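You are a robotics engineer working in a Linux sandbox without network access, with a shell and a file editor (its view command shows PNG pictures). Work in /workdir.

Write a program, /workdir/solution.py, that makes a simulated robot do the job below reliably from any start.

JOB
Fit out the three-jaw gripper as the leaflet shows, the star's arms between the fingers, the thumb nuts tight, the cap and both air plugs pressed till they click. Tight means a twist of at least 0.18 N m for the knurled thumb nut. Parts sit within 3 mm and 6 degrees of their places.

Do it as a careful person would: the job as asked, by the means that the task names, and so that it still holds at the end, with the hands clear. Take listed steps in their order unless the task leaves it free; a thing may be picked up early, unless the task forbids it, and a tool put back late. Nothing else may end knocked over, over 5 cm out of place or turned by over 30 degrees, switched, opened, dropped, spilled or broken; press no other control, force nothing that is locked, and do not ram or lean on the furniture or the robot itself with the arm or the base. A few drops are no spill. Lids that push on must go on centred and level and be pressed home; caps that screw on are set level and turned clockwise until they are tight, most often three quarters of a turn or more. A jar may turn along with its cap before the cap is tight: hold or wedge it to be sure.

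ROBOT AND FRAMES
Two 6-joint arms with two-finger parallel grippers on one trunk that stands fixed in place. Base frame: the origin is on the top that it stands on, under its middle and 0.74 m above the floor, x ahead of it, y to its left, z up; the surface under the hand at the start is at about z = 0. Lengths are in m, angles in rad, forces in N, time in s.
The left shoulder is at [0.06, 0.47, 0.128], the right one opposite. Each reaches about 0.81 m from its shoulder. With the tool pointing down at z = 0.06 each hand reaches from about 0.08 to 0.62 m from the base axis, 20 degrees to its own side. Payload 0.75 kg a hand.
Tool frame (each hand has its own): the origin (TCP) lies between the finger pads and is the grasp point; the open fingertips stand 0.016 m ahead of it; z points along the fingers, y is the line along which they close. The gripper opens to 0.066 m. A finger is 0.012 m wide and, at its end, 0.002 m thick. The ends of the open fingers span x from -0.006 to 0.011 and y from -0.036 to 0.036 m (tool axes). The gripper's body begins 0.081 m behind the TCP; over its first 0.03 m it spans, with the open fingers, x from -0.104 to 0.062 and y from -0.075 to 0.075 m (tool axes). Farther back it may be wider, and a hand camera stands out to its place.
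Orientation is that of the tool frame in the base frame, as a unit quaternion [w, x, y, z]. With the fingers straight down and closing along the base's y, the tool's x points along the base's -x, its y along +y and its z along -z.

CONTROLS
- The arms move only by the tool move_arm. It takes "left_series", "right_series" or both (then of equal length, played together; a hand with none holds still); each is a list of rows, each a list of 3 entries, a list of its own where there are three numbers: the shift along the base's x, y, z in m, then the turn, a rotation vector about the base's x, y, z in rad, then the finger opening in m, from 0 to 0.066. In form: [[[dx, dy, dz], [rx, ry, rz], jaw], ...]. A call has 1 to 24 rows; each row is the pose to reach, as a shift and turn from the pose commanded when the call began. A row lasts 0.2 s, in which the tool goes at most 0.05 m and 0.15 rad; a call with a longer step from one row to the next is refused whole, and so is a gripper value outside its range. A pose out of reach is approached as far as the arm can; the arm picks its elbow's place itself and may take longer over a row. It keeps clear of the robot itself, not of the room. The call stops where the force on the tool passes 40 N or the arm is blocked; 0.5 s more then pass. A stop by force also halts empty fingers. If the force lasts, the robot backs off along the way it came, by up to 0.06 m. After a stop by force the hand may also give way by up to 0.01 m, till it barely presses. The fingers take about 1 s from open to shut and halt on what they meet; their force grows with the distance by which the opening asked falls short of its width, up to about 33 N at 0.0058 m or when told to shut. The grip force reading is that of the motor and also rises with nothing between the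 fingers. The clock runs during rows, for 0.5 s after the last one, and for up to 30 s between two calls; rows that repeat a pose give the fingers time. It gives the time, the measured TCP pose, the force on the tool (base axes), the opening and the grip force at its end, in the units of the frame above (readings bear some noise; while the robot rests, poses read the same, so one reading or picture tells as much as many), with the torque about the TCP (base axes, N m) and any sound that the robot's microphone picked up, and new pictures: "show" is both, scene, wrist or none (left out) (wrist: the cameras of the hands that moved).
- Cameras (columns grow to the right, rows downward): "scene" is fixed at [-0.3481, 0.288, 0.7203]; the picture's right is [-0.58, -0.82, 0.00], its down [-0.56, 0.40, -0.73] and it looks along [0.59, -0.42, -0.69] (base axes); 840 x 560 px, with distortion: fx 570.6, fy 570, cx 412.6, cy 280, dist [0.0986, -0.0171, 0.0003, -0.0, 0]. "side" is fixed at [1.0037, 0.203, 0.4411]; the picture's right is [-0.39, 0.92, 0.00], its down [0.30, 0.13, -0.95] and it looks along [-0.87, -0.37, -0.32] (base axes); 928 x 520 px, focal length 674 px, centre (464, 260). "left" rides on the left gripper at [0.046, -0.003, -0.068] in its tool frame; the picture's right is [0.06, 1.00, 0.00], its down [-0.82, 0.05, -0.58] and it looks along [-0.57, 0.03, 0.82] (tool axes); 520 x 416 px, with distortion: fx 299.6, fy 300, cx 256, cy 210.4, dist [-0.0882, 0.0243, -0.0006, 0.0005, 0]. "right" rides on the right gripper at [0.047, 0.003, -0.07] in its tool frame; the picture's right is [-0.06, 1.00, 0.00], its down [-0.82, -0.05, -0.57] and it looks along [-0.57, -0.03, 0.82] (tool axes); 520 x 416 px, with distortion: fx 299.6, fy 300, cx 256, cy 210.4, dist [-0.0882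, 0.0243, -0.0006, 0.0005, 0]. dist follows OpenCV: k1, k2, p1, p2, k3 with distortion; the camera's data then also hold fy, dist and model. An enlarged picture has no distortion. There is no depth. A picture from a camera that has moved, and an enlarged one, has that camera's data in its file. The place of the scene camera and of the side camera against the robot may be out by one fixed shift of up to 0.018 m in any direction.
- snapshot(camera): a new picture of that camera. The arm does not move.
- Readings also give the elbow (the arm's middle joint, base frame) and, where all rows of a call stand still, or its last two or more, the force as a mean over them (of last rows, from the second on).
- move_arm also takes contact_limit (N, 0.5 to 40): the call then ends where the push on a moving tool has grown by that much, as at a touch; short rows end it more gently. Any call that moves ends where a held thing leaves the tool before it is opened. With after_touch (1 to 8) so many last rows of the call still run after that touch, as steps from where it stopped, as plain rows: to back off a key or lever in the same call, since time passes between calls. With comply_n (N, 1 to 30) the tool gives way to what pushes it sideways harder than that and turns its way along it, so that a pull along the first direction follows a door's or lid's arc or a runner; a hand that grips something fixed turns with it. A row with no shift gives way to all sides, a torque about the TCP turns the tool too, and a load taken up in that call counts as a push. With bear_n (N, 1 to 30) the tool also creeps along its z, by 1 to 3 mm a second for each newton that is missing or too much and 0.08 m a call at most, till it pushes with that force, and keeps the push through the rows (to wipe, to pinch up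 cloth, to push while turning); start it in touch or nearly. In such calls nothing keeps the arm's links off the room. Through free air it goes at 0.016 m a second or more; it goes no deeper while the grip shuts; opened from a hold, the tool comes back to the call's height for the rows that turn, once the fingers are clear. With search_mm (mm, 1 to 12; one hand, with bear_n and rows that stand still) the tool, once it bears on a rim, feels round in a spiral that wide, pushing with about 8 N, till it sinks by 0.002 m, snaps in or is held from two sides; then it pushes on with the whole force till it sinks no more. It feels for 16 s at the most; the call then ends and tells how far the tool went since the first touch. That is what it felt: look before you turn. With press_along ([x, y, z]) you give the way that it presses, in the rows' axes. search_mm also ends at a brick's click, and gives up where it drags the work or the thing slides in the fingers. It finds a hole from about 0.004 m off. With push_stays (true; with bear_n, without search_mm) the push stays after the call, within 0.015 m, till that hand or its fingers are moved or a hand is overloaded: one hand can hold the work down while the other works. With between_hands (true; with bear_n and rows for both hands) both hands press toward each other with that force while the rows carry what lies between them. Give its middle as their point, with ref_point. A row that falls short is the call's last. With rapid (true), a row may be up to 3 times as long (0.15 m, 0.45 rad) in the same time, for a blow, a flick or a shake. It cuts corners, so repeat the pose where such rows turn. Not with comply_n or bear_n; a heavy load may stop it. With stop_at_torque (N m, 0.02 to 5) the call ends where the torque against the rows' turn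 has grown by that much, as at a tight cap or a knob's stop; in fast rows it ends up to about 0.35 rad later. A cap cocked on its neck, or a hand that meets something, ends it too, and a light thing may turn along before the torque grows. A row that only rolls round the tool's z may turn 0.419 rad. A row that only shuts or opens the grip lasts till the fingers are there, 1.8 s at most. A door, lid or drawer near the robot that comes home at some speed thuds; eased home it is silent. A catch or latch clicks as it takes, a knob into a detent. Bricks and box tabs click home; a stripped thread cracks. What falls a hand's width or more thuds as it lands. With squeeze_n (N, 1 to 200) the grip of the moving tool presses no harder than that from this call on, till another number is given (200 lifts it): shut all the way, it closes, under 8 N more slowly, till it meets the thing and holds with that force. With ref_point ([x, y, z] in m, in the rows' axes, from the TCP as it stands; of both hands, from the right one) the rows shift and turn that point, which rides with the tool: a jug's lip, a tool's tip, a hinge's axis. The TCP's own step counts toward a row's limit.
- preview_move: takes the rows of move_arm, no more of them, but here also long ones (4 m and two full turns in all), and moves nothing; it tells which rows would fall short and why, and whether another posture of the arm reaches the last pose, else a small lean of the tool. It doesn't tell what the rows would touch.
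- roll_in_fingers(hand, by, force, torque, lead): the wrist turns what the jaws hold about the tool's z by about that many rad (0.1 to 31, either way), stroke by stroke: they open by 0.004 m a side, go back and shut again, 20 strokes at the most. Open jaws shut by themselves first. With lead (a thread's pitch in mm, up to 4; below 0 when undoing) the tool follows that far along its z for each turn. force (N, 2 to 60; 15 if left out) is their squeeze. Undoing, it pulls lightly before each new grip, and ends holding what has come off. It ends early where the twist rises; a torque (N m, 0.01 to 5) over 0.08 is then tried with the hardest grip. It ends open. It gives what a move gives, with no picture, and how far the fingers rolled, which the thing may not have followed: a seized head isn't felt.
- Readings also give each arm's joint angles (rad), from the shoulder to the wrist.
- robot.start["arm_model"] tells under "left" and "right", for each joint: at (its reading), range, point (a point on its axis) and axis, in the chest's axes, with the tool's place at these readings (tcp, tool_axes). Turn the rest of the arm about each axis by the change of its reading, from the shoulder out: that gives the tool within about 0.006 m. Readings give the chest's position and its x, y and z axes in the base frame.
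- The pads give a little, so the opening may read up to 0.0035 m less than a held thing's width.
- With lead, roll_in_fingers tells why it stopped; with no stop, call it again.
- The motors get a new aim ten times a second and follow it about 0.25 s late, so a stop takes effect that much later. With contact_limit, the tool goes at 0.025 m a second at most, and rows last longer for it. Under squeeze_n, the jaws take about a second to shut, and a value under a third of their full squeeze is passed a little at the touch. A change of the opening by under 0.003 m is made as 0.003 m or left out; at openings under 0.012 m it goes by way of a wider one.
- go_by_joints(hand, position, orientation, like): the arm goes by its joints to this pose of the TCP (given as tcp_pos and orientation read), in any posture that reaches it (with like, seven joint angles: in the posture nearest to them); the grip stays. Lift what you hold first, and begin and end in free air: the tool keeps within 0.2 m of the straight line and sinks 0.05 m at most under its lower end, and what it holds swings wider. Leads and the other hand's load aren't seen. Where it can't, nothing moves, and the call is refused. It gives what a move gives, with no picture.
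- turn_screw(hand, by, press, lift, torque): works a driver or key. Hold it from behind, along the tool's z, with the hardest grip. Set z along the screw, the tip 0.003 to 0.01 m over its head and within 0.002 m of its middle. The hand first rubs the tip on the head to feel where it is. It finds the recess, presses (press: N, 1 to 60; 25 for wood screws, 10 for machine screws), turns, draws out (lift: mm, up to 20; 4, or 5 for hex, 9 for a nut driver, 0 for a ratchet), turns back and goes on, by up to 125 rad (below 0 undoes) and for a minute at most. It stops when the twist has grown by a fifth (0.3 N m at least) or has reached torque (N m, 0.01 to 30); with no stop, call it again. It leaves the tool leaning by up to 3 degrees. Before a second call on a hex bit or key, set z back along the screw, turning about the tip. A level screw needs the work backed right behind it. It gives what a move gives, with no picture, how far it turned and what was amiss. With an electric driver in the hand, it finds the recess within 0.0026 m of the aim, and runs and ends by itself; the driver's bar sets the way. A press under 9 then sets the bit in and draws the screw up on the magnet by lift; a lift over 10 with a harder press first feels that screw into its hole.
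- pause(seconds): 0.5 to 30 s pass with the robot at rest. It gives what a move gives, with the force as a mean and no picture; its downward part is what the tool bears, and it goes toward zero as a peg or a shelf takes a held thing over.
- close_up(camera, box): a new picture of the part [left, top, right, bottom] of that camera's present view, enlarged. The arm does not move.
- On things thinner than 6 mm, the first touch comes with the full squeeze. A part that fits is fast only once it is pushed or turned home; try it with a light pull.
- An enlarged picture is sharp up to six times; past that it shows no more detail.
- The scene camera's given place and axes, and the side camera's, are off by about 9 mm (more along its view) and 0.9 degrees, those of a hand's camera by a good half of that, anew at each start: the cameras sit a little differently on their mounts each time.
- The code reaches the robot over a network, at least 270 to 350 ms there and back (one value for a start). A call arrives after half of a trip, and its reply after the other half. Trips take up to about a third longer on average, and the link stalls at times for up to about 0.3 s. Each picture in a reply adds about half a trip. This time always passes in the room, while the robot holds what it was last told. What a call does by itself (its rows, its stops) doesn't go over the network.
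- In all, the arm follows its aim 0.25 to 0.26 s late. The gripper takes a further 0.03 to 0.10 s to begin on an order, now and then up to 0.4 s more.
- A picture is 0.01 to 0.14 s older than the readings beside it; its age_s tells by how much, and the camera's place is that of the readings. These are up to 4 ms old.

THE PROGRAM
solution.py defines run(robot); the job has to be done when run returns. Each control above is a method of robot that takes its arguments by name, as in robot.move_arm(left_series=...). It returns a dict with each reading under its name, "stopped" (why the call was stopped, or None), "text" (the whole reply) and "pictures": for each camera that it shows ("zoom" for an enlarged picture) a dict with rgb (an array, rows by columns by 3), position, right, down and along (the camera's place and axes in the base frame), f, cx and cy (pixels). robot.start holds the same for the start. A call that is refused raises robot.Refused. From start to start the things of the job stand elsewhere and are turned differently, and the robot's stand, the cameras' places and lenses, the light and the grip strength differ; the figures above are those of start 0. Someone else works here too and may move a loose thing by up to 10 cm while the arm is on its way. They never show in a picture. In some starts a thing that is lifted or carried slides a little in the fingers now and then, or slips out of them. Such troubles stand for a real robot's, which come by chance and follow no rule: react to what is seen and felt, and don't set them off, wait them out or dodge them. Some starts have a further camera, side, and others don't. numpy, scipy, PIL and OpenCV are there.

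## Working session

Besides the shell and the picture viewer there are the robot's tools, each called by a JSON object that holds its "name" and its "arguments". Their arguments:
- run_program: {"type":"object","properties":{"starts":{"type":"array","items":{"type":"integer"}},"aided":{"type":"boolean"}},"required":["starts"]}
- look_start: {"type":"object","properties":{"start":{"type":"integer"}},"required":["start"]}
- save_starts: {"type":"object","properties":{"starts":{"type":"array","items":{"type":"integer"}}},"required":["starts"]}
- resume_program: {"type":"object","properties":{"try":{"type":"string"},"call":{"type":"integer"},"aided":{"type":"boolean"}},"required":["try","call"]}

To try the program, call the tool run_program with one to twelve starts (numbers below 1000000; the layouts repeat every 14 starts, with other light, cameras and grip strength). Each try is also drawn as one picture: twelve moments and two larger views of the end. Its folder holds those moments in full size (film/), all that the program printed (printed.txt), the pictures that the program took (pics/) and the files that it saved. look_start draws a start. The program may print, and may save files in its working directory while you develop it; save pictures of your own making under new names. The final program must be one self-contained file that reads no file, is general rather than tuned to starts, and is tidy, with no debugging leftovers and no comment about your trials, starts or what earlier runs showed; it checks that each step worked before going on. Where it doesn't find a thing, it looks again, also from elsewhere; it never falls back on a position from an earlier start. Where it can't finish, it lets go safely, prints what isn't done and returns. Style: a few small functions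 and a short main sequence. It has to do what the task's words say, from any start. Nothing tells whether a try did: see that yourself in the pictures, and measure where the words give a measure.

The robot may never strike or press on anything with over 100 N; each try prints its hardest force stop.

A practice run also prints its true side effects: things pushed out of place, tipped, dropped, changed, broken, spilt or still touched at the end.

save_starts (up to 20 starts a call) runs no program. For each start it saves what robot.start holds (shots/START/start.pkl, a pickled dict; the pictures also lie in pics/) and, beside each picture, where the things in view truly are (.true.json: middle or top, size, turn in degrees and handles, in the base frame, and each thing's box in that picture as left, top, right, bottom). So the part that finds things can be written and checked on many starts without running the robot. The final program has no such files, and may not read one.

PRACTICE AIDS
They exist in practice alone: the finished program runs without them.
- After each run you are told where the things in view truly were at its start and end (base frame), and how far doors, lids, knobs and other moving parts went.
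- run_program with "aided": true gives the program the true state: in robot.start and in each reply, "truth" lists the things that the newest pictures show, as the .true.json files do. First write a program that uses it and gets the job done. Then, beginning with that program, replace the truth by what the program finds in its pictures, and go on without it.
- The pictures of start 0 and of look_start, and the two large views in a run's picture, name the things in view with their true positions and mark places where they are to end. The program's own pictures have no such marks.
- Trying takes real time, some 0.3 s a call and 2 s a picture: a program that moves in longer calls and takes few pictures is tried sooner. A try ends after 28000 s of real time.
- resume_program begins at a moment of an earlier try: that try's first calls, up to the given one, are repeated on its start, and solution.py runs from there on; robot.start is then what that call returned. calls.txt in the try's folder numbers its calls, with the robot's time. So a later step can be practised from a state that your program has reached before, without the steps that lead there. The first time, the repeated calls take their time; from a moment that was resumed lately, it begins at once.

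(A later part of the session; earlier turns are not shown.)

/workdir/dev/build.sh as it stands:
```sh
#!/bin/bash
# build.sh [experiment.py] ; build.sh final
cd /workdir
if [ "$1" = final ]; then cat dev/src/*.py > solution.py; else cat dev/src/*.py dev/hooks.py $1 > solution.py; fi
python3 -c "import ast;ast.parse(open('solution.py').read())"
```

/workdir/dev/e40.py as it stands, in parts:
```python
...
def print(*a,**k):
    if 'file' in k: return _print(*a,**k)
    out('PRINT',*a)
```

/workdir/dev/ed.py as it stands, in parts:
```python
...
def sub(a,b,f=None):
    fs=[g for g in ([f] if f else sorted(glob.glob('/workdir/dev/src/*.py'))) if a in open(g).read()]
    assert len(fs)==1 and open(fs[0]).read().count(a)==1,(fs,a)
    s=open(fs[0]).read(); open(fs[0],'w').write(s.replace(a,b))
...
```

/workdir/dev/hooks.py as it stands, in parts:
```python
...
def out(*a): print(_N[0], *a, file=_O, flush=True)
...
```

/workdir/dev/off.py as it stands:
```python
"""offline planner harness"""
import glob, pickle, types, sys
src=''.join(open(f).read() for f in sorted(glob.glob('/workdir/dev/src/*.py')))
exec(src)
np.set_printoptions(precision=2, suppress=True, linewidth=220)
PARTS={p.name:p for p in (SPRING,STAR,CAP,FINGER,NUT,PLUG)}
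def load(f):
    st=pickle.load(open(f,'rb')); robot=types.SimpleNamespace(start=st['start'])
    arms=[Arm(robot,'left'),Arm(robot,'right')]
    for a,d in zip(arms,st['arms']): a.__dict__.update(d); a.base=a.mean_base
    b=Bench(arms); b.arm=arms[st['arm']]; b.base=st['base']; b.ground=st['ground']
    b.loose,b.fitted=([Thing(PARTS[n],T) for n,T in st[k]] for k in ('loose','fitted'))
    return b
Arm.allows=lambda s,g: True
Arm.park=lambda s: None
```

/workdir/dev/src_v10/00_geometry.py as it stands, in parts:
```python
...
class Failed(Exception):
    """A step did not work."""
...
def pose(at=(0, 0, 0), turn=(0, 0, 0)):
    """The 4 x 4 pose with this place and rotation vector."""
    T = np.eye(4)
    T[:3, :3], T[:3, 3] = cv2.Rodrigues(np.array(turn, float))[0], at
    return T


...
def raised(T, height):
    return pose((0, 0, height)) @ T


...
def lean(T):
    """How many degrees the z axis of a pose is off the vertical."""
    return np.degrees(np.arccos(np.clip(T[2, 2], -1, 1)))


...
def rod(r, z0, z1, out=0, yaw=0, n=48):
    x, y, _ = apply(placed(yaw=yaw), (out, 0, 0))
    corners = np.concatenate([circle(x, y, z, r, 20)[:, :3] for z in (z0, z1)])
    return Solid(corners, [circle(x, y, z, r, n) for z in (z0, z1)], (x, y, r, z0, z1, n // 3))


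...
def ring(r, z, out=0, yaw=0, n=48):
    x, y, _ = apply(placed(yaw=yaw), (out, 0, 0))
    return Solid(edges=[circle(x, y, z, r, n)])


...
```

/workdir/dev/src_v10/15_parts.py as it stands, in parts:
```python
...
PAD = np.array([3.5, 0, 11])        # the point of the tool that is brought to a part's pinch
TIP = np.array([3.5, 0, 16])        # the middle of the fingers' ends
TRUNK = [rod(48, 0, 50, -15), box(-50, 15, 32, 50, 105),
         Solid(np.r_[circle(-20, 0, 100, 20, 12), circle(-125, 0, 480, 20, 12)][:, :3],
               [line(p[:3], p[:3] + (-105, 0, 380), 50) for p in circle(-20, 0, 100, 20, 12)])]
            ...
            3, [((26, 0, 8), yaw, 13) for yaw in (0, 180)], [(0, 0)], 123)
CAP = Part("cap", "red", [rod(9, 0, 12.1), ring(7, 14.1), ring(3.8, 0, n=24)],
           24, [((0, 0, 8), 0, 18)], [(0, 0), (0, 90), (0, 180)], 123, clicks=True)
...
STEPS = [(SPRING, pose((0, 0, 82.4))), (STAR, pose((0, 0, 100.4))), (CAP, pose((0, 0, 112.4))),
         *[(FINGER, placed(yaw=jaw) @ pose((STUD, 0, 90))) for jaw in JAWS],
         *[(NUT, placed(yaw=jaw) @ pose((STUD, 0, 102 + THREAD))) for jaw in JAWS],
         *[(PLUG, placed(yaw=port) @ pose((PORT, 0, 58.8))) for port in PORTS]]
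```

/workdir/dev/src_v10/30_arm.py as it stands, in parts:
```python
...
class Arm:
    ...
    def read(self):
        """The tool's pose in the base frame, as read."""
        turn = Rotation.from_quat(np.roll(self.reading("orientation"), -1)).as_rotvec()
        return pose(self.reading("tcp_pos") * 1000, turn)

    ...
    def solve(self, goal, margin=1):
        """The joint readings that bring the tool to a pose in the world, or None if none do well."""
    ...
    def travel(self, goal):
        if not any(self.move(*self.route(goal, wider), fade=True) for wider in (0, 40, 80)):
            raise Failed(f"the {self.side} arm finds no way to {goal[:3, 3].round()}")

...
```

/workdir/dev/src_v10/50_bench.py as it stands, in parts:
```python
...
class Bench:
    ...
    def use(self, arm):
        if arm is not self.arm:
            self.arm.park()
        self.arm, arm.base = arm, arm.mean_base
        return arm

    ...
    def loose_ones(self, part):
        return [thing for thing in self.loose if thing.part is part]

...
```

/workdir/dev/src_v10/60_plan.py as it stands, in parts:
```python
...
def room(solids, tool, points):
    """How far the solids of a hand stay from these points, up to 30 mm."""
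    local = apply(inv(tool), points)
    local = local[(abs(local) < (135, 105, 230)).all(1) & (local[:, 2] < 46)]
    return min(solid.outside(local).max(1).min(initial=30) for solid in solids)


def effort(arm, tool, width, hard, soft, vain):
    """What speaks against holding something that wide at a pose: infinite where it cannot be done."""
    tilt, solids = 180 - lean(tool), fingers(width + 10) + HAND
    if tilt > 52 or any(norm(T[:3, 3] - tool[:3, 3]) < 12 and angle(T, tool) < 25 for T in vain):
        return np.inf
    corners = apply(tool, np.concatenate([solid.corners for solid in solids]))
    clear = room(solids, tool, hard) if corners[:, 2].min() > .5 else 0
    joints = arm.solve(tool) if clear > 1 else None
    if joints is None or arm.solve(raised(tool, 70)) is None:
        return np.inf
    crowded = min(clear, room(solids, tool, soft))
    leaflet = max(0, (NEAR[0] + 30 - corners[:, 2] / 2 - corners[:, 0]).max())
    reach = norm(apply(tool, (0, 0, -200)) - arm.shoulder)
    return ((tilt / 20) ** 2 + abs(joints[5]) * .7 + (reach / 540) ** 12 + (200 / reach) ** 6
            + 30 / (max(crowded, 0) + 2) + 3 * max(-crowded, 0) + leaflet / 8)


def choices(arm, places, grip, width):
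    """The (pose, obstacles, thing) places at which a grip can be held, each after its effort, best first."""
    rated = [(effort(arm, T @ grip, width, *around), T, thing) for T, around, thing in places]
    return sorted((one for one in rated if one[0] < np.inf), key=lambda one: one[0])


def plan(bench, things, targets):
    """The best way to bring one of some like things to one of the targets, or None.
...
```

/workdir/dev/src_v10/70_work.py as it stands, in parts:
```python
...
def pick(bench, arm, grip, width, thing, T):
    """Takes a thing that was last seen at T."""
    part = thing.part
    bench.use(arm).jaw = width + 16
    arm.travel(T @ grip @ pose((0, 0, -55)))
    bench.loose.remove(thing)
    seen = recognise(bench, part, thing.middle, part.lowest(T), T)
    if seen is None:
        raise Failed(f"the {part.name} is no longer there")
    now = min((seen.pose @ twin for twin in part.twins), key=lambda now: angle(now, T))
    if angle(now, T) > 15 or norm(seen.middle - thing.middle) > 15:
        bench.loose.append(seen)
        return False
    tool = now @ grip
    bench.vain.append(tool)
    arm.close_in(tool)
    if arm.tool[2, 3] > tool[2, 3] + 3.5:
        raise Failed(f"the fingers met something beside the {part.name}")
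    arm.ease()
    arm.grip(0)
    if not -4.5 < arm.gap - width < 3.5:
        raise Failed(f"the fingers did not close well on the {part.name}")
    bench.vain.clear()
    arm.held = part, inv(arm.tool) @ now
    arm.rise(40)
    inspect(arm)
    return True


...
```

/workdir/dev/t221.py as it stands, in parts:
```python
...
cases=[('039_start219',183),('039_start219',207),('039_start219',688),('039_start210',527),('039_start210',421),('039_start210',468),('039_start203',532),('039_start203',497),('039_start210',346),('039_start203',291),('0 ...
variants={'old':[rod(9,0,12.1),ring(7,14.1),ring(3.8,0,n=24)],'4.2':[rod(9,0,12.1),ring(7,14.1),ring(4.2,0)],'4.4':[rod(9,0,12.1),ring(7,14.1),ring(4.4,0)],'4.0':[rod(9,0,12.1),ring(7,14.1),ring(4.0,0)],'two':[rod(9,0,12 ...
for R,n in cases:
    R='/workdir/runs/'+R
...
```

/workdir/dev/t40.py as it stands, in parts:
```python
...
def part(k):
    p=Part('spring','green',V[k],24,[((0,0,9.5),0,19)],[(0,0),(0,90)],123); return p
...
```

```bash
cd /workdir; python - <<'EOF'
s=open('dev/t221.py').read()
a=s.index("cases=["); b=s.index("variants=")
s=s[:a]+"""cases=[(d.split('/')[-1],int(l.split()[0])) for d in sorted(glob.glob('/workdir/runs/03[234]_start*')) for l in open(d+'/out.txt') if ' RECOG cap' in l][:44]
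"""+s[b:]
a=s.index("variants="); b=s.index("for R,n in cases")
s=s[:a]+"variants={'old':[rod(9,0,12.1),ring(7,14.1),ring(3.8,0,n=24)],'4.4':[rod(9,0,12.1),ring(7,14.1),ring(4.4,0)]}\n"+s[b:]
open('dev/t222.py','w').write(s)
EOF
timeout 500 python dev/t222.py
```

```text
t57 51: old 0 up 0.81 inv 0.68 | 4.4 0 up 0.81 inv 0.62 | 
t71 46: old 0 up 0.77 inv 0.64 | 4.4 0 up 0.77 inv 0.60 | 
t76 64: old 0 up 0.60 inv 0.62 | 4.4 0 up 0.60 inv 0.50 | 
t76 175: old 0 up 0.61 inv 0.56 | 4.4 0 up 0.61 inv 0.46 | 
t77 51: old 0 up 0.67 inv 0.63 | 4.4 0 up 0.67 inv 0.51 | 
t77 147: old 0 up 0.70 inv 0.56 | 4.4 0 up 0.70 inv 0.47 | 
t78 64: old 0 up 0.81 inv 0.65 | 4.4 0 up 0.81 inv 0.52 | 
t78 154: old 0 up 0.77 inv 0.60 | 4.4 0 up 0.77 inv 0.49 | 
t79 59: old 0 up 0.80 inv 0.64 | 4.4 0 up 0.80 inv 0.51 | 
t79 161: old 0 up 0.76 inv 0.61 | 4.4 0 up 0.76 inv 0.49 | 
t80 40: old 0 up 0.74 inv 0.67 | 4.4 0 up 0.74 inv 0.57 | 
t80 176: old 0 up 0.70 inv 0.57 | 4.4 0 up 0.70 inv 0.45 | 
t81 52: old 0 up 0.72 inv 0.59 | 4.4 0 up 0.72 inv 0.50 | 
t81 155: old 0 up 0.69 inv 0.56 | 4.4 0 up 0.69 inv 0.46 | 
t82 50: old 0 up 0.73 inv 0.65 | 4.4 0 up 0.73 inv 0.52 | 
t82 156: old 0 up 0.72 inv 0.60 | 4.4 0 up 0.72 inv 0.49 | 
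t83 54: old 0 up 0.74 inv 0.61 | 4.4 0 up 0.74 inv 0.51 | 
t83 183: old 0 up 0.74 inv 0.61 | 4.4 0 up 0.74 inv 0.49 | 
t84 62: old 0 up 0.75 inv 0.67 | 4.4 0 up 0.75 inv 0.58 | 
t84 161: old 0 up 0.71 inv 0.59 | 4.4 0 up 0.71 inv 0.48 | 
t85 47: old 0 up 0.80 inv 0.68 | 4.4 0 up 0.80 inv 0.63 | 
t85 211: old 0 up 0.78 inv 0.62 | 4.4 0 up 0.78 inv 0.50 | 
t86 53: old 0 up 0.77 inv 0.64 | 4.4 0 up 0.77 inv 0.52 | 
t86 144: old 0 up 0.74 inv 0.60 | 4.4 0 up 0.74 inv 0.49 | 
t87 58: old 0 up 0.68 inv 0.60 | 4.4 0 up 0.68 inv 0.48 | 
t87 150: old 0 up 0.67 inv 0.55 | 4.4 0 up 0.67 inv 0.45 | 
t76 65: old 0 up 0.60 inv 0.62 | 4.4 0 up 0.60 inv 0.49 | 
t76 176: old 0 up 0.72 inv 0.58 | 4.4 0 up 0.72 inv 0.47 | 
t79 60: old 0 up 0.80 inv 0.64 | 4.4 0 up 0.80 inv 0.51 | 
t79 162: old 0 up 0.77 inv 0.61 | 4.4 0 up 0.77 inv 0.49 | 
t80 40: old 0 up 0.74 inv 0.67 | 4.4 0 up 0.74 inv 0.57 | 
t80 178: old 0 up 0.61 inv 0.58 | 4.4 0 up 0.61 inv 0.46 | 
t82 50: old 0 up 0.73 inv 0.65 | 4.4 0 up 0.73 inv 0.52 | 
t82 146: old 0 up 0.71 inv 0.58 | 4.4 0 up 0.71 inv 0.49 | 
t87 59: old 0 up 0.69 inv 0.61 | 4.4 0 up 0.69 inv 0.49 | 
t87 145: old 0 up 0.66 inv 0.54 | 4.4 0 up 0.66 inv 0.45 | 
t87 161: old 0 up 0.69 inv 0.60 | 4.4 0 up 0.69 inv 0.49 | 
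t87 166: old 0 up 0.60 inv 0.54 | 4.4 0 up 0.60 inv 0.44 | 
```

```bash
cd /workdir/dev; cat > p_tmp.py <<'EOF'
from ed import *
sub('ring(7, 14.1), ring(3.8, 0, n=24)]','ring(7, 14.1), ring(4.4, 0)]')
sub('''TIP = np.array([3.5, 0, 16])        # the middle of the fingers' ends
''','''TIP = np.array([3.5, 0, 16])        # the middle of the fingers' ends
STAND_OFF = pose((0, 0, -55))       # from where the tool looks at a part and closes in on it
''')
sub('''    clear = room(solids, tool, hard) if corners[:, 2].min() > .5 else 0
    joints = arm.solve(tool) if clear > 1 else None
    if joints is None or arm.solve(raised(tool, 70)) is None:
        return np.inf
''','''    clear = room(solids, tool, hard) if corners[:, 2].min() > .5 else 0
    joints = arm.solve(tool) if clear > 1 and room(solids, tool @ STAND_OFF, hard) > 1 else None
    if joints is None or arm.solve(raised(tool, 70)) is None or arm.solve(tool @ STAND_OFF, .4) is None:
        return np.inf
''')
sub('''    bench.use(arm).jaw = width + 16
    arm.travel(T @ grip @ pose((0, 0, -55)))
''','''    bench.use(arm).jaw = width + 16
    bench.vain.append(T @ grip)     # until it has worked
    arm.travel(T @ grip @ STAND_OFF)
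''')
sub('''    if seen is None:
        raise Failed(f"the {part.name} is no longer there")
''','''    bench.vain.pop()
    if seen is None:
        raise Failed(f"the {part.name} is no longer there")
''')
EOF
python p_tmp.py; sed -n '/^def pick/,/^def let_go/p' src/70_work.py; cat t219.py | head -30
```

```text
def pick(bench, arm, grip, width, thing, T):
    """Takes a thing that was last seen at T."""
    part = thing.part
    bench.use(arm).jaw = width + 16
    bench.vain.append(T @ grip)     # until it has worked
    arm.travel(T @ grip @ STAND_OFF)
    bench.loose.remove(thing)
    seen = recognise(bench, part, thing.middle, part.lowest(T), T)
    bench.vain.pop()
    if seen is None:
        raise Failed(f"the {part.name} is no longer there")
    now = min((seen.pose @ twin for twin in part.twins), key=lambda now: angle(now, T))
    if angle(now, T) > 15 or norm(seen.middle - thing.middle) > 15:
        bench.loose.append(seen)
        return False
    tool = now @ grip
    bench.vain.append(tool)
    arm.close_in(tool)
    if arm.tool[2, 3] > tool[2, 3] + 3.5:
        raise Failed(f"the fingers met something beside the {part.name}")
    arm.ease()
    arm.grip(0)
    if not -4.5 < arm.gap - width < 3.5:
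        raise Failed(f"the fingers did not close well on the {part.name}")
    bench.vain.clear()
    arm.held = part, inv(arm.tool) @ now
    arm.rise(40)
    inspect(arm)
    return True


def let_go(arm):
exec(open('/workdir/dev/off.py').read())
b=load('/workdir/runs/034_start79/ck_5.pkl')
b.loose=[t for t in b.loose if t.part is not FINGER]
at=apply(b.base,(237,-140,0)); print(at, b.base)
for rest in [(90,0),(-90,0)]:
  for yaw in (-10,170):
    T=pose((at[0],at[1],0))@FINGER.lying(rest,yaw+heading(b.base[:,0]))
    print(rest,yaw,'tab dir',T[:3,2], 'tab at', T[:3,0]*-1)
    th=Thing(FINGER,T); ar=obstacles(b,th)
    for arm in b.arms:
        for g,w in FINGER.grips[-8:]:
            tool=T@g
            if 180-lean(tool)<52:
                sol=fingers(w+10)+HAND
                print('   ',arm.side,'tilt %.0f'%(180-lean(tool)),'z',tool[:3,2],'x',tool[:3,0],'low %.1f'%apply(tool,np.concatenate([s.corners for s in sol]))[:,2].min(),'room %.1f'%room(sol,tool,ar[0]),'ik',arm.solve(tool),arm.solve(raised(tool,70)) is not None,'eff %.1f'%effort(arm,tool,w,*ar))
```

```bash
cd /workdir/dev; cat > p_tmp.py <<'EOF'
from ed import *
sub('''    bench.vain.append(T @ grip)     # until it has worked
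''','''    bench.vain.append(T @ grip)     # so that a grip that fails is not tried again
''')
sub('''    bench.vain.pop()
    if seen is None:''','''    if seen is None:''')
sub('''        bench.loose.append(seen)
        return False
    tool = now @ grip
    bench.vain.append(tool)
''','''        bench.loose.append(seen)
        bench.vain.pop()
        return False
    tool = bench.vain[-1] = now @ grip
''')
EOF
python p_tmp.py
cat > t223.py <<'EOF'
# normal plans: old effort vs new
import sys
exec(open('/workdir/dev/off.py').read())
new=effort; ns=dict(globals()); src=open('/workdir/dev/src_v10/60_plan.py').read(); a=src.index('def effort'); exec(src[a:src.index('def choices')],ns); old=ns['effort']
for R in sorted(glob.glob('/workdir/runs/032_start*')):
    for k,(part,goal) in enumerate(STEPS):
        try: b=load(f'{R}/ck_{k}.pkl')
        except Exception: continue
        th=b.loose_ones(part)
        if not th: continue
        r=[]
        for effort in (old,new):
            w=plan(b,th,goal@part.twins); r.append(w and (w[0].side,round(180-lean(w[4]@w[1])),round(180-lean(w[5]@w[1])),tuple((w[4]@w[1])[:3,0].round(1).tolist()),tuple((w[5]@w[1])[:3,0].round(1).tolist())))
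        if r[0]!=r[1] or not r[1]: print(R[-3:],k,part.name,*r,flush=True)
    print(R,'done',flush=True)
EOF
(timeout 560 python t223.py > ../tmp/t223.txt 2>&1 &) ; timeout 560 python t220.py finger 10 1; cat ../tmp/t223.txt
```

```text
finger (0, 0) {'ok0': 10} 4s
finger (0, -90) {'ok0': 3, 'ok1': 7} 28s
finger (90, 0) {'ok0': 4, 'ok1': 6} 21s
finger (-90, 0) {'ok0': 3, 'ok1': 7} 22s
finger (0, -110) {'ok1': 6, 'ok2': 4} 81s
finger (0, 155) {'ok2': 4, 'ok3': 5, 'ok4': 1} 327s
/workdir/runs/032_start57 done
/workdir/runs/032_start71 done
```

```bash
cd /workdir/dev; ls -d ../runs/03[0-4]_*| tr '\n' ' '; sed -i 's#032_start#033_start#' t223.py; (timeout 560 python t223.py > ../tmp/t223.txt 2>&1 &) ; for p in spring cap nut plug; do timeout 200 python t220.py $p 8 2; done; cat ../tmp/t223.txt
```

```text
../runs/030_start57 ../runs/030_start58 ../runs/030_start60 ../runs/030_start69 ../runs/030_start70 ../runs/030_start71 ../runs/030_start72 ../runs/030_start73 ../runs/030_start74 ../runs/030_start75 ../runs/031_start70 ../runs/031_start71 ../runs/032_start57 ../runs/032_start71 ../runs/033_start76 ../runs/033_start77 ../runs/033_start78 ../runs/033_start79 ../runs/033_start80 ../runs/033_start81 ../runs/033_start82 ../runs/033_start83 ../runs/033_start84 ../runs/033_start85 ../runs/033_start86 ../runs/033_start87 ../runs/034_start76 ../runs/034_start79 ../runs/034_start80 ../runs/034_start82 ../runs/034_start87 spring (0, 0) {'ok0': 8} 28s
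spring (0, 90) {'ok0': 6, 'ok1': 2} 19s
cap (0, 0) {'ok0': 8} 29s
cap (0, 90) {'ok0': 6, 'ok1': 2} 25s
cap (0, 180) {'ok1': 8} 85s
nut (0, 0) {'ok0': 8} 36s
nut (0, 90) {'ok0': 7, 'ok1': 1} 28s
nut (0, 74) {'ok0': 8} 11s
plug (0, 0) {'ok0': 8} 30s
plug (0, 90) {'ok0': 3, 'ok1': 5} 59s
Still running in the background as job /tmp/bash_jobs.1000/40f54cf882cf (pid 14251).
```

```bash
cd /workdir; tail -n 30 /tmp/bash_jobs.1000/40f54cf882cf/stdout | cut -c1-250
```

```text
../runs/030_start57 ../runs/030_start58 ../runs/030_start60 ../runs/030_start69 ../runs/030_start70 ../runs/030_start71 ../runs/030_start72 ../runs/030_start73 ../runs/030_start74 ../runs/030_start75 ../runs/031_start70 ../runs/031_start71 ../runs/03
spring (0, 90) {'ok0': 6, 'ok1': 2} 19s
cap (0, 0) {'ok0': 8} 29s
cap (0, 90) {'ok0': 6, 'ok1': 2} 25s
cap (0, 180) {'ok1': 8} 85s
nut (0, 0) {'ok0': 8} 36s
nut (0, 90) {'ok0': 7, 'ok1': 1} 28s
nut (0, 74) {'ok0': 8} 11s
plug (0, 0) {'ok0': 8} 30s
plug (0, 90) {'ok0': 3, 'ok1': 5} 59s
/workdir/runs/033_start76 done
/workdir/runs/033_start77 done
/workdir/runs/033_start78 done
/workdir/runs/033_start79 done
/workdir/runs/033_start80 done
/workdir/runs/033_start81 done
/workdir/runs/033_start82 done
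/workdir/runs/033_start83 done
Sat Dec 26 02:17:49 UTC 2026
```

```bash
cd /workdir; pkill -f t223.py; dev/build.sh final; wc -l solution.py; awk 'length>110{print FILENAME": "FNR}' solution.py; grep -nE "hooks|pickle|open\(|truth|out\(" solution.py; python -m pyflakes solution.py 2>&1 | head; python -c "import ast;ast.parse(open('solution.py').read())"; cp solution.py dev/final_v10.py; rm -r dev/src_v10; cp -r dev/src dev/src_v10; head -30 solution.py
```

```text
1363 solution.py
python3.13: No module named pyflakes
"""Fits out the three-jaw gripper (here called the chuck, to tell it from the robot's hands).

Lengths are in mm. The world frame is the chuck's: its origin is on the table under the post, and
x points at the air ports. Things are found by fitting models of their edges to the hand cameras'
pictures, and each arm learns the error of its readings by looking at the chuck.
"""
import re
from contextlib import suppress
from functools import lru_cache

import cv2
import numpy as np
from numpy.linalg import inv, norm
from scipy.optimize import least_squares
from scipy.spatial import ConvexHull
from scipy.spatial.transform import Rotation


class Failed(Exception):
    """A step did not work."""


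# ---------------------------------------------------------------- poses and shapes

def pose(at=(0, 0, 0), turn=(0, 0, 0)):
    """The 4 x 4 pose with this place and rotation vector."""
    T = np.eye(4)
    T[:3, :3], T[:3, 3] = cv2.Rodrigues(np.array(turn, float))[0], at
    return T
```

{"name": "run_program", "arguments": {"starts": [224,225,226,227,228,229,230,231,232,233,234,235]}}

```text
start 224: the program ran to its end; ended at 1633 s after 859 calls; force stops 0; side effects: none; picture: runs/040_start224/film.png
truly, at the start (base frame, m): green spring middle [0.323, -0.043, 0.009], turned 29.0 degrees; pusher star middle [-0.08, -0.138, 0.006], turned 93.0 degrees; gripper finger middle [0.239, -0.225, 0.015], turned 115.0 degrees; gripper finger middle [0.067, -0.192, 0.015], turned 172.0 degrees; gripper finger middle [0.015, -0.294, 0.015], turned 179.0 degrees; red cap middle [0.405, 0.039, 0.019], turned 114.0 degrees; knurled thumb nut middle [0.332, 0.067, 0.027], turned 114.0 degrees; knurled thumb nut middle [0.382, 0.09, 0.027], turned 114.0 degrees; knurled thumb nut middle [0.432, 0.113, 0.027], turned 114.0 degrees; blue air plug middle [0.095, 0.187, 0.027], turned 136.0 degrees; blue air plug middle [0.129, 0.223, 0.027], turned 136.0 degrees; parts board middle [0.394, 0.065, 0.01], turned 24.0 degrees; plug holder middle [0.112, 0.205, 0.013], turned 46.0 degrees; leaflet middle [-0.122, 0.173, 0.133], turned 44.0 degrees
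truly, at the end (base frame, m): green spring middle [0.159, -0.033, 0.092], turned 80.0 degrees; pusher star middle [0.165, -0.038, 0.107], turned 45.0 degrees; gripper finger middle [0.212, -0.018, 0.106], turned 18.0 degrees; gripper finger middle [0.145, -0.086, 0.106], turned -105.0 degrees; gripper finger middle [0.12, 0.007, 0.106], turned 135.0 degrees; red cap middle [0.159, -0.032, 0.121], turned 45.0 degrees; knurled thumb nut middle [0.141, -0.098, 0.118], turned -29.0 degrees; knurled thumb nut middle [0.226, -0.014, 0.118], turned 53.0 degrees; knurled thumb nut middle [0.11, 0.017, 0.118], turned 51.0 degrees; blue air plug middle [0.199, -0.1, 0.076], turned -141.0 degrees; blue air plug middle [0.227, -0.071, 0.076], turned 147.0 degrees; plug holder middle [0.111, 0.207, 0.013], turned 45.0 degrees; parts board middle [0.393, 0.065, 0.01], turned 24.0 degrees
Trying again: the left arm stopped in row 5 (left hand): the held thing left the tool; the commanded pose is now the measured one.

start 225: the program ran to its end; ended at 1674 s after 855 calls; force stops 0; side effects: none; picture: runs/040_start225/film.png
truly, at the start (base frame, m): green spring middle [0.26, 0.273, 0.009], turned 1.0 degrees; pusher star middle [-0.094, -0.088, 0.006], turned 104.0 degrees; gripper finger middle [0.218, -0.185, 0.015], turned 139.0 degrees; gripper finger middle [0.06, -0.207, 0.015], turned -30.0 degrees; gripper finger middle [0.114, -0.306, 0.015], turned 169.0 degrees; red cap middle [0.426, -0.002, 0.019], turned 32.0 degrees; knurled thumb nut middle [0.347, 0.05, 0.027], turned 98.0 degrees; knurled thumb nut middle [0.401, 0.057, 0.027], turned 98.0 degrees; knurled thumb nut middle [0.456, 0.065, 0.027], turned 98.0 degrees;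 blue air plug middle [0.107, 0.136, 0.027], turned 163.0 degrees; blue air plug middle [0.122, 0.184, 0.027], turned 163.0 degrees; plug holder middle [0.115, 0.16, 0.013], turned 73.0 degrees; parts board middle [0.405, 0.03, 0.01], turned 8.0 degrees; leaflet middle [-0.123, 0.167, 0.133], turned 46.0 degrees
truly, at the end (base frame, m): green spring middle [0.16, -0.031, 0.092], turned -25.0 degrees; pusher star middle [0.151, -0.034, 0.107], turned -76.0 degrees; gripper finger middle [0.12, 0.007, 0.106], turned 135.0 degrees; gripper finger middle [0.213, -0.017, 0.106], turned 15.0 degrees; gripper finger middle [0.145, -0.086, 0.106], turned -105.0 degrees; red cap middle [0.159, -0.032, 0.121], turned 23.0 degrees; knurled thumb nut middle [0.11, 0.017, 0.118], turned 47.0 degrees; knurled thumb nut middle [0.226, -0.014, 0.118], turned 18.0 degrees; knurled thumb nut middle [0.141, -0.098, 0.118], turned 30.0 degrees; blue air plug middle [0.199, -0.1, 0.076], turned 154.0 degrees; blue air plug middle [0.227, -0.071, 0.076], turned 180.0 degrees; plug holder middle [0.114, 0.16, 0.013], turned 73.0 degrees; parts board middle [0.404, 0.03, 0.01], turned 7.0 degrees
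Trying again: the finger is no longer there.

start 226: the program ran to its end; ended at 1514 s after 778 calls; force stops 0; side effects: none; picture: runs/040_start226/film.png
truly, at the start (base frame, m): green spring middle [0.116, -0.118, 0.009], turned 45.0 degrees; pusher star middle [0.059, -0.266, 0.006], turned 95.0 degrees; gripper finger middle [0.221, -0.188, 0.015], turned -163.0 degrees; gripper finger middle [0.29, -0.123, 0.015], turned -175.0 degrees; gripper finger middle [0.231, -0.317, 0.015], turned 172.0 degrees; red cap middle [0.217, 0.206, 0.019], turned 59.0 degrees; knurled thumb nut middle [0.148, 0.161, 0.027], turned 155.0 degrees; knurled thumb nut middle [0.172, 0.211, 0.027], turned 155.0 degrees; knurled thumb nut middle [0.195, 0.26, 0.027], turned 155.0 degrees; blue air plug middle [0.019, 0.179, 0.027], turned 171.0 degrees; blue air plug middle [0.027, 0.229, 0.027], turned 171.0 degrees; parts board middle [0.197, 0.199, 0.01], turned 65.0 degrees; plug holder middle [0.023, 0.204, 0.013], turned 81.0 degrees
truly, at the end (base frame, m): green spring middle [0.136, -0.01, 0.092], turned 66.0 degrees; pusher star middle [0.144, -0.01, 0.107], turned 91.0 degrees; gripper finger middle [0.163, 0.038, 0.106], turned 60.0 degrees; gripper finger middle [0.163, -0.058, 0.106], turned -60.0 degrees; gripper finger middle [0.08, -0.01, 0.106], turned 180.0 degrees; red cap middle [0.135, -0.01, 0.121], turned 44.0 degrees; knurled thumb nut middle [0.169, -0.07, 0.118], turned 121.0 degrees; knurled thumb nut middle [0.17, 0.05, 0.118], turned 100.0 degrees; knurled thumb nut middle [0.066, -0.01, 0.118], turned 154.0 degrees; blue air plug middle [0.211, 0.01, 0.076], turned -100.0 degrees; blue air plug middle [0.211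, -0.03, 0.076], turned -94.0 degrees; parts board middle [0.197, 0.2, 0.01], turned 64.0 degrees; plug holder middle [0.024, 0.205, 0.013], turned 81.0 degrees
Trying again: the finger is no longer there.

start 227: the program ran to its end; ended at 1402 s after 746 calls; force stops 0; side effects: none; picture: runs/040_start227/film.png
truly, at the start (base frame, m): green spring middle [0.071, 0.285, 0.009], turned -165.0 degrees; pusher star middle [0.013, -0.252, 0.006], turned 123.0 degrees; gripper finger middle [0.056, -0.143, 0.015], turned -176.0 degrees; gripper finger middle [0.186, -0.203, 0.015], turned -167.0 degrees; gripper finger middle [0.197, -0.33, 0.015], turned -162.0 degrees; red cap middle [0.299, 0.15, 0.019], turned -171.0 degrees; knurled thumb nut middle [0.256, 0.115, 0.027], turned 174.0 degrees; knurled thumb nut middle [0.262, 0.169, 0.027], turned 174.0 degrees; knurled thumb nut middle [0.268, 0.224, 0.027], turned 174.0 degrees; blue air plug middle [0.166, 0.234, 0.027], turned -157.0 degrees; blue air plug middle [0.147, 0.28, 0.027], turned -157.0 degrees; parts board middle [0.29, 0.166, 0.01], turned 84.0 degrees; plug holder middle [0.157, 0.257, 0.013], turned 113.0 degrees
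truly, at the end (base frame, m): green spring middle [0.134, -0.008, 0.092], turned -175.0 degrees; pusher star middle [0.144, -0.01, 0.107], turned 92.0 degrees; gripper finger middle [0.163, -0.058, 0.106], turned -60.0 degrees; gripper finger middle [0.163, 0.038, 0.106], turned 60.0 degrees; gripper finger middle [0.08, -0.01, 0.106], turned 180.0 degrees; red cap middle [0.135, -0.01, 0.121], turned 158.0 degrees; knurled thumb nut middle [0.066, -0.01, 0.118], turned 172.0 degrees; knurled thumb nut middle [0.17, -0.07, 0.118], turned 127.0 degrees; knurled thumb nut middle [0.17, 0.05, 0.118], turned 109.0 degrees; blue air plug middle [0.211, -0.03, 0.076], turned -138.0 degrees; blue air plug middle [0.211, 0.01, 0.076], turned -77.0 degrees; plug holder middle [0.156, 0.258, 0.013], turned 113.0 degrees; parts board middle [0.289, 0.167, 0.01], turned 83.0 degrees

start 228: the program ran to its end; ended at 1599 s after 896 calls; force stops 0; side effects: none; picture: runs/040_start228/film.png
truly, at the start (base frame, m): green spring middle [0.327, 0.326, 0.013], turned -147.0 degrees; pusher star middle [0.101, -0.13, 0.006], turned 66.0 degrees; gripper finger middle [0.278, -0.057, 0.015], turned -160.0 degrees; gripper finger middle [0.221, -0.121, 0.015], turned 54.0 degrees; gripper finger middle [0.273, -0.265, 0.015], turned -169.0 degrees; red cap middle [0.306, 0.23, 0.019], turned -170.0 degrees; knurled thumb nut middle [0.261, 0.166, 0.027], turned -170.0 degrees; knurled thumb nut middle [0.251, 0.22, 0.027], turned -170.0 degrees; knurled thumb nut middle [0.242, 0.275, 0.027], turned -170.0 degrees; blue air plug middle [0.018, 0.261, 0.027], turned 166.0 degrees; blue air plug middle [0.03, 0.309, 0.027], turned 166.0 degrees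; parts board middle [0.279, 0.225, 0.01], turned 100.0 degrees
truly, at the end (base frame, m): green spring middle [0.134, 0.039, 0.092], turned 62.0 degrees; pusher star middle [0.144, 0.04, 0.107], turned 91.0 degrees; gripper finger middle [0.163, -0.008, 0.106], turned -60.0 degrees; gripper finger middle [0.163, 0.088, 0.106], turned 60.0 degrees; gripper finger middle [0.079, 0.04, 0.106], turned -180.0 degrees; red cap middle [0.135, 0.04, 0.121], turned 160.0 degrees; knurled thumb nut middle [0.17, -0.02, 0.118], turned 138.0 degrees; knurled thumb nut middle [0.17, 0.1, 0.118], turned 115.0 degrees; knurled thumb nut middle [0.066, 0.04, 0.118], turned 124.0 degrees; blue air plug middle [0.211, 0.02, 0.076], turned -83.0 degrees; blue air plug middle [0.211, 0.06, 0.076], turned -76.0 degrees; parts board middle [0.276, 0.227, 0.01], turned 100.0 degrees; plug holder middle [0.023, 0.285, 0.013], turned 76.0 degrees

start 229: the program ran to its end; ended at 1661 s after 908 calls; force stops 0; side effects: none; picture: runs/040_start229/film.png
truly, at the start (base frame, m): green spring middle [0.016, 0.219, 0.009], turned 91.0 degrees; pusher star middle [0.1, -0.196, 0.006], turned 135.0 degrees; gripper finger middle [0.208, -0.084, 0.015], turned 159.0 degrees; gripper finger middle [0.288, -0.175, 0.015], turned 152.0 degrees; gripper finger middle [0.257, -0.293, 0.015], turned -74.0 degrees; red cap middle [0.353, 0.181, 0.019], turned -147.0 degrees; knurled thumb nut middle [0.335, 0.104, 0.027], turned -147.0 degrees; knurled thumb nut middle [0.306, 0.15, 0.027], turned -147.0 degrees; knurled thumb nut middle [0.276, 0.196, 0.027], turned -147.0 degrees; blue air plug middle [0.132, 0.28, 0.027], turned 145.0 degrees; blue air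 plug middle [0.161, 0.32, 0.027], turned 145.0 degrees; parts board middle [0.329, 0.165, 0.01], turned 123.0 degrees; plug holder middle [0.146, 0.3, 0.013], turned 55.0 degrees
truly, at the end (base frame, m): green spring middle [0.184, 0.042, 0.092], turned 91.0 degrees; pusher star middle [0.194, 0.041, 0.107], turned 91.0 degrees; gripper finger middle [0.213, -0.008, 0.106], turned -60.0 degrees; gripper finger middle [0.213, 0.088, 0.106], turned 60.0 degrees; gripper finger middle [0.129, 0.04, 0.106], turned 180.0 degrees; red cap middle [0.185, 0.04, 0.121], turned -173.0 degrees; knurled thumb nut middle [0.116, 0.04, 0.118], turned -176.0 degrees; knurled thumb nut middle [0.22, 0.1, 0.118], turned 130.0 degrees; knurled thumb nut middle [0.22, -0.02, 0.118], turned 96.0 degrees; blue air plug middle [0.261, 0.02, 0.076], turned -135.0 degrees; blue air plug middle [0.261, 0.06, 0.076], turned -166.0 degrees; plug holder middle [0.146, 0.301, 0.013], turned 55.0 degrees; parts board middle [0.328, 0.167, 0.01], turned 123.0 degrees
Trying again: the left arm stopped in row 7 (left hand): the held thing left the tool; the commanded pose is now the measured one.

start 230: the program ran to its end; ended at 1520 s after 855 calls; force stops 0; side effects: none; picture: runs/040_start230/film.png
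truly, at the start (base frame, m): green spring middle [0.054, 0.13, 0.009], turned 72.0 degrees; pusher star middle [-0.001, -0.152, 0.006], turned 92.0 degrees; gripper finger middle [0.206, -0.155, 0.015], turned -179.0 degrees; gripper finger middle [0.237, -0.209, 0.015], turned -162.0 degrees; gripper finger middle [0.22, -0.312, 0.015], turned 162.0 degrees; red cap middle [0.325, 0.132, 0.019], turned -156.0 degrees; knurled thumb nut middle [0.287, 0.034, 0.027], turned -47.0 degrees; knurled thumb nut middle [0.274, 0.109, 0.027], turned -156.0 degrees; knurled thumb nut middle [0.251, 0.159, 0.027], turned -156.0 degrees; blue air plug middle [0.144, 0.238, 0.027], turned 173.0 degrees; blue air plug middle [0.151, 0.288, 0.027], turned 173.0 degrees; parts board middle [0.299, 0.121, 0.01], turned 114.0 degrees; plug holder middle [0.147, 0.263, 0.013], turned 83.0 degrees
truly, at the end (base frame, m): green spring middle [0.135, -0.008, 0.092], turned 62.0 degrees; pusher star middle [0.144, -0.011, 0.107], turned 89.0 degrees; gripper finger middle [0.163, -0.058, 0.106], turned -60.0 degrees; gripper finger middle [0.08, -0.01, 0.106], turned -180.0 degrees; gripper finger middle [0.163, 0.038, 0.106], turned 60.0 degrees; red cap middle [0.135, -0.01, 0.121], turned 116.0 degrees; knurled thumb nut middle [0.169, -0.07, 0.118], turned -55.0 degrees; knurled thumb nut middle [0.17, 0.05, 0.118], turned 135.0 degrees; knurled thumb nut middle [0.066, -0.01, 0.118], turned 134.0 degrees; blue air plug middle [0.211, -0.03, 0.076], turned -113.0 degrees; blue air plug middle [0.211, 0.01, 0.076], turned -131.0 degrees; plug holder middle [0.147, 0.265, 0.013], turned 83.0 degrees; parts board middle [0.298, 0.123, 0.01], turned 114.0 degrees

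start 231: the program ran to its end; ended at 1586 s after 836 calls; force stops 0; side effects: none; picture: runs/040_start231/film.png
truly, at the start (base frame, m): green spring middle [0.341, 0.294, 0.009], turned 7.0 degrees; pusher star middle [0.011, -0.196, 0.006], turned 101.0 degrees; gripper finger middle [0.188, -0.199, 0.015], turned 180.0 degrees; gripper finger middle [0.19, -0.156, 0.015], turned -177.0 degrees; gripper finger middle [0.284, -0.316, 0.015], turned -160.0 degrees; red cap middle [0.317, 0.206, 0.019], turned -170.0 degrees; knurled thumb nut middle [0.272, 0.142, 0.027], turned -170.0 degrees; knurled thumb nut middle [0.265, 0.185, 0.027], turned 53.0 degrees; knurled thumb nut middle [0.252, 0.25, 0.027], turned -170.0 degrees; blue air plug middle [0.145, 0.157, 0.027], turned -170.0 degrees; blue air plug middle [0.136, 0.206, 0.027], turned -170.0 degrees; parts board middle [0.29, 0.201, 0.01], turned 100.0 degrees; plug holder middle [0.141, 0.181, 0.013], turned 100.0 degrees
truly, at the end (base frame, m): green spring middle [0.135, -0.008, 0.092], turned -124.0 degrees; pusher star middle [0.144, -0.01, 0.107], turned 90.0 degrees; gripper finger middle [0.163, 0.038, 0.106], turned 60.0 degrees; gripper finger middle [0.163, -0.058, 0.106], turned -60.0 degrees; gripper finger middle [0.079, -0.01, 0.106], turned 180.0 degrees; red cap middle [0.135, -0.01, 0.121], turned 160.0 degrees; knurled thumb nut middle [0.066, -0.01, 0.118], turned -126.0 degrees; knurled thumb nut middle [0.169, -0.07, 0.118], turned -11.0 degrees; knurled thumb nut middle [0.17, 0.05, 0.118], turned 113.0 degrees; blue air plug middle [0.211, 0.01, 0.076], turned -135.0 degrees; blue air plug middle [0.211, -0.03, 0.076], turned -96.0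 degrees; parts board middle [0.289, 0.202, 0.01], turned 100.0 degrees; plug holder middle [0.14, 0.182, 0.013], turned 100.0 degrees

start 232: the program ran to its end; ended at 1871 s after 994 calls; force stops 0; side effects: none; picture: runs/040_start232/film.png
truly, at the start (base frame, m): green spring middle [0.061, -0.117, 0.009], turned 140.0 degrees; pusher star middle [0.032, -0.212, 0.006], turned 126.0 degrees; gripper finger middle [0.252, -0.138, 0.015], turned -35.0 degrees; gripper finger middle [0.233, -0.238, 0.015], turned -144.0 degrees; gripper finger middle [0.183, -0.336, 0.015], turned -129.0 degrees; red cap middle [0.296, 0.163, 0.019], turned 159.0 degrees; knurled thumb nut middle [0.224, 0.131, 0.027], turned 159.0 degrees; knurled thumb nut middle [0.244, 0.183, 0.027], turned 159.0 degrees; knurled thumb nut middle [0.263, 0.234, 0.027], turned 159.0 degrees; blue air plug middle [0.085, 0.126, 0.027], turned 151.0 degrees; blue air plug middle [0.109, 0.17, 0.027], turned 151.0 degrees; parts board middle [0.27, 0.173, 0.01], turned 69.0 degrees; plug holder middle [0.097, 0.148, 0.013], turned 61.0 degrees
truly, at the end (base frame, m): green spring middle [0.135, -0.01, 0.092], turned 145.0 degrees; pusher star middle [0.144, -0.01, 0.107], turned 91.0 degrees; gripper finger middle [0.163, 0.038, 0.106], turned 60.0 degrees; gripper finger middle [0.079, -0.01, 0.106], turned -180.0 degrees; gripper finger middle [0.163, -0.059, 0.106], turned -60.0 degrees; red cap middle [0.135, -0.01, 0.121], turned 134.0 degrees; knurled thumb nut middle [0.169, -0.07, 0.118], turned 77.0 degrees; knurled thumb nut middle [0.066, -0.01, 0.118], turned 136.0 degrees; knurled thumb nut middle [0.17, 0.05, 0.118], turned 102.0 degrees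; blue air plug middle [0.211, 0.01, 0.076], turned -117.0 degrees; blue air plug middle [0.211, -0.03, 0.076], turned -116.0 degrees; parts board middle [0.269, 0.174, 0.01], turned 70.0 degrees; plug holder middle [0.096, 0.149, 0.013], turned 61.0 degrees
Trying again: the left arm stopped in row 7 (left hand): the held thing left the tool; the commanded pose is now the measured one.
Trying again: the right arm stopped in row 5 (right hand): the held thing left the tool; the commanded pose is now the measured one.

start 233: the program ran to its end; ended at 1472 s after 805 calls; force stops 0; side effects: none; picture: runs/040_start233/film.png
truly, at the start (base frame, m): green spring middle [0.004, 0.124, 0.009], turned -96.0 degrees; pusher star middle [0.112, -0.282, 0.006], turned -13.0 degrees; gripper finger middle [0.278, -0.108, 0.015], turned -150.0 degrees; gripper finger middle [0.231, -0.246, 0.015], turned -148.0 degrees; gripper finger middle [0.263, -0.176, 0.015], turned 160.0 degrees; red cap middle [0.285, 0.174, 0.019], turned -153.0 degrees; knurled thumb nut middle [0.26, 0.1, 0.027], turned -153.0 degrees; knurled thumb nut middle [0.235, 0.149, 0.027], turned -153.0 degrees; knurled thumb nut middle [0.193, 0.207, 0.027], turned -39.0 degrees; blue air plug middle [0.035, 0.182, 0.027], turned -174.0 degrees; blue air plug middle [0.03, 0.231, 0.027], turned -174.0 degrees; parts board middle [0.26, 0.162, 0.01], turned 117.0 degrees; plug holder middle [0.032, 0.206, 0.013], turned 96.0 degrees
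truly, at the end (base frame, m): green spring middle [0.135, -0.009, 0.092], turned -136.0 degrees; pusher star middle [0.131, -0.017, 0.107], turned -30.0 degrees; gripper finger middle [0.163, -0.058, 0.106], turned -60.0 degrees; gripper finger middle [0.08, -0.01, 0.106], turned 180.0 degrees; gripper finger middle [0.163, 0.038, 0.106], turned 60.0 degrees; red cap middle [0.135, -0.01, 0.121], turned 178.0 degrees; knurled thumb nut middle [0.17, -0.07, 0.118], turned -154.0 degrees; knurled thumb nut middle [0.066, -0.01, 0.118], turned 103.0 degrees; knurled thumb nut middle [0.17, 0.05, 0.118], turned -112.0 degrees; blue air plug middle [0.211, -0.03, 0.076], turned -83.0 degrees; blue air plug middle [0.211, 0.01, 0.076], turned -79.0 degrees; parts board middle [0.26, 0.161, 0.01], turned 117.0 degrees; plug holder middle [0.032, 0.206, 0.013], turned 96.0 degrees

start 234: the program ran to its end; ended at 1692 s after 886 calls; force stops 0; side effects: none; picture: runs/040_start234/film.png
truly, at the start (base frame, m): green spring middle [-0.003, 0.105, 0.009], turned -102.0 degrees; pusher star middle [0.014, -0.301, 0.006], turned -24.0 degrees; gripper finger middle [0.21, -0.186, 0.015], turned -155.0 degrees; gripper finger middle [0.158, -0.276, 0.015], turned -180.0 degrees; gripper finger middle [0.247, -0.359, 0.015], turned -132.0 degrees; red cap middle [0.204, 0.129, 0.019], turned -176.0 degrees; knurled thumb nut middle [0.152, 0.071, 0.027], turned -176.0 degrees; knurled thumb nut middle [0.13, 0.131, 0.027], turned 160.0 degrees; knurled thumb nut middle [0.145, 0.18, 0.027], turned -176.0 degrees; blue air plug middle [0.067, 0.132, 0.027], turned 171.0 degrees; blue air plug middle [0.074, 0.181, 0.027], turned 171.0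 degrees; parts board middle [0.176, 0.127, 0.01], turned 94.0 degrees; plug holder middle [0.07, 0.157, 0.013], turned 81.0 degrees
truly, at the end (base frame, m): green spring middle [0.133, -0.061, 0.092], turned -112.0 degrees; pusher star middle [0.131, -0.068, 0.107], turned -30.0 degrees; gripper finger middle [0.163, -0.108, 0.106], turned -60.0 degrees; gripper finger middle [0.163, -0.012, 0.106], turned 60.0 degrees; gripper finger middle [0.079, -0.06, 0.106], turned 180.0 degrees; red cap middle [0.135, -0.06, 0.121], turned -145.0 degrees; knurled thumb nut middle [0.169, -0.12, 0.118], turned 159.0 degrees; knurled thumb nut middle [0.066, -0.06, 0.118], turned 113.0 degrees; knurled thumb nut middle [0.17, 0.0, 0.118], turned 131.0 degrees; blue air plug middle [0.211, -0.04, 0.076], turned -100.0 degrees; blue air plug middle [0.211, -0.08, 0.076], turned -154.0 degrees; parts board middle [0.176, 0.127, 0.01], turned 94.0 degrees; plug holder middle [0.071, 0.16, 0.013], turned 81.0 degrees

start 235: the program ran to its end; ended at 1705 s after 898 calls; force stops 0; side effects: none; picture: runs/040_start235/film.png
truly, at the start (base frame, m): green spring middle [0.219, 0.246, 0.021], turned -16.0 degrees; pusher star middle [0.026, -0.221, 0.006], turned 108.0 degrees; gripper finger middle [0.251, -0.156, 0.015], turned 161.0 degrees; gripper finger middle [0.297, -0.221, 0.015], turned -152.0 degrees; gripper finger middle [0.213, -0.302, 0.015], turned -179.0 degrees; red cap middle [0.21, 0.196, 0.019], turned -170.0 degrees; knurled thumb nut middle [0.165, 0.132, 0.027], turned -170.0 degrees; knurled thumb nut middle [0.155, 0.186, 0.027], turned -170.0 degrees; knurled thumb nut middle [0.145, 0.24, 0.027], turned -170.0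 degrees; blue air plug middle [0.005, 0.163, 0.027], turned -178.0 degrees; blue air plug middle [0.004, 0.213, 0.027], turned -178.0 degrees; parts board middle [0.183, 0.191, 0.01], turned 100.0 degrees; plug holder middle [0.004, 0.188, 0.013], turned 92.0 degrees
truly, at the end (base frame, m): green spring middle [0.135, -0.008, 0.092], turned -61.0 degrees; pusher star middle [0.144, -0.01, 0.107], turned 90.0 degrees; gripper finger middle [0.163, 0.038, 0.106], turned 60.0 degrees; gripper finger middle [0.079, -0.01, 0.106], turned -180.0 degrees; gripper finger middle [0.163, -0.058, 0.106], turned -60.0 degrees; red cap middle [0.135, -0.01, 0.121], turned 177.0 degrees; knurled thumb nut middle [0.17, 0.05, 0.118], turned 126.0 degrees; knurled thumb nut middle [0.169, -0.07, 0.118], turned -51.0 degrees; knurled thumb nut middle [0.066, -0.01, 0.118], turned -170.0 degrees; blue air plug middle [0.211, 0.01, 0.076], turned -89.0 degrees; blue air plug middle [0.211, -0.03, 0.076], turned -133.0 degrees; parts board middle [0.182, 0.191, 0.01], turned 100.0 degrees; plug holder middle [0.005, 0.187, 0.013], turned 91.0 degrees
Trying again: the right arm stopped in row 1 (right hand): the held thing left the tool; the commanded pose is now the measured one.
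Trying again: the left arm stopped in row 5 (left hand): the held thing left the tool; the commanded pose is now the measured one.
```

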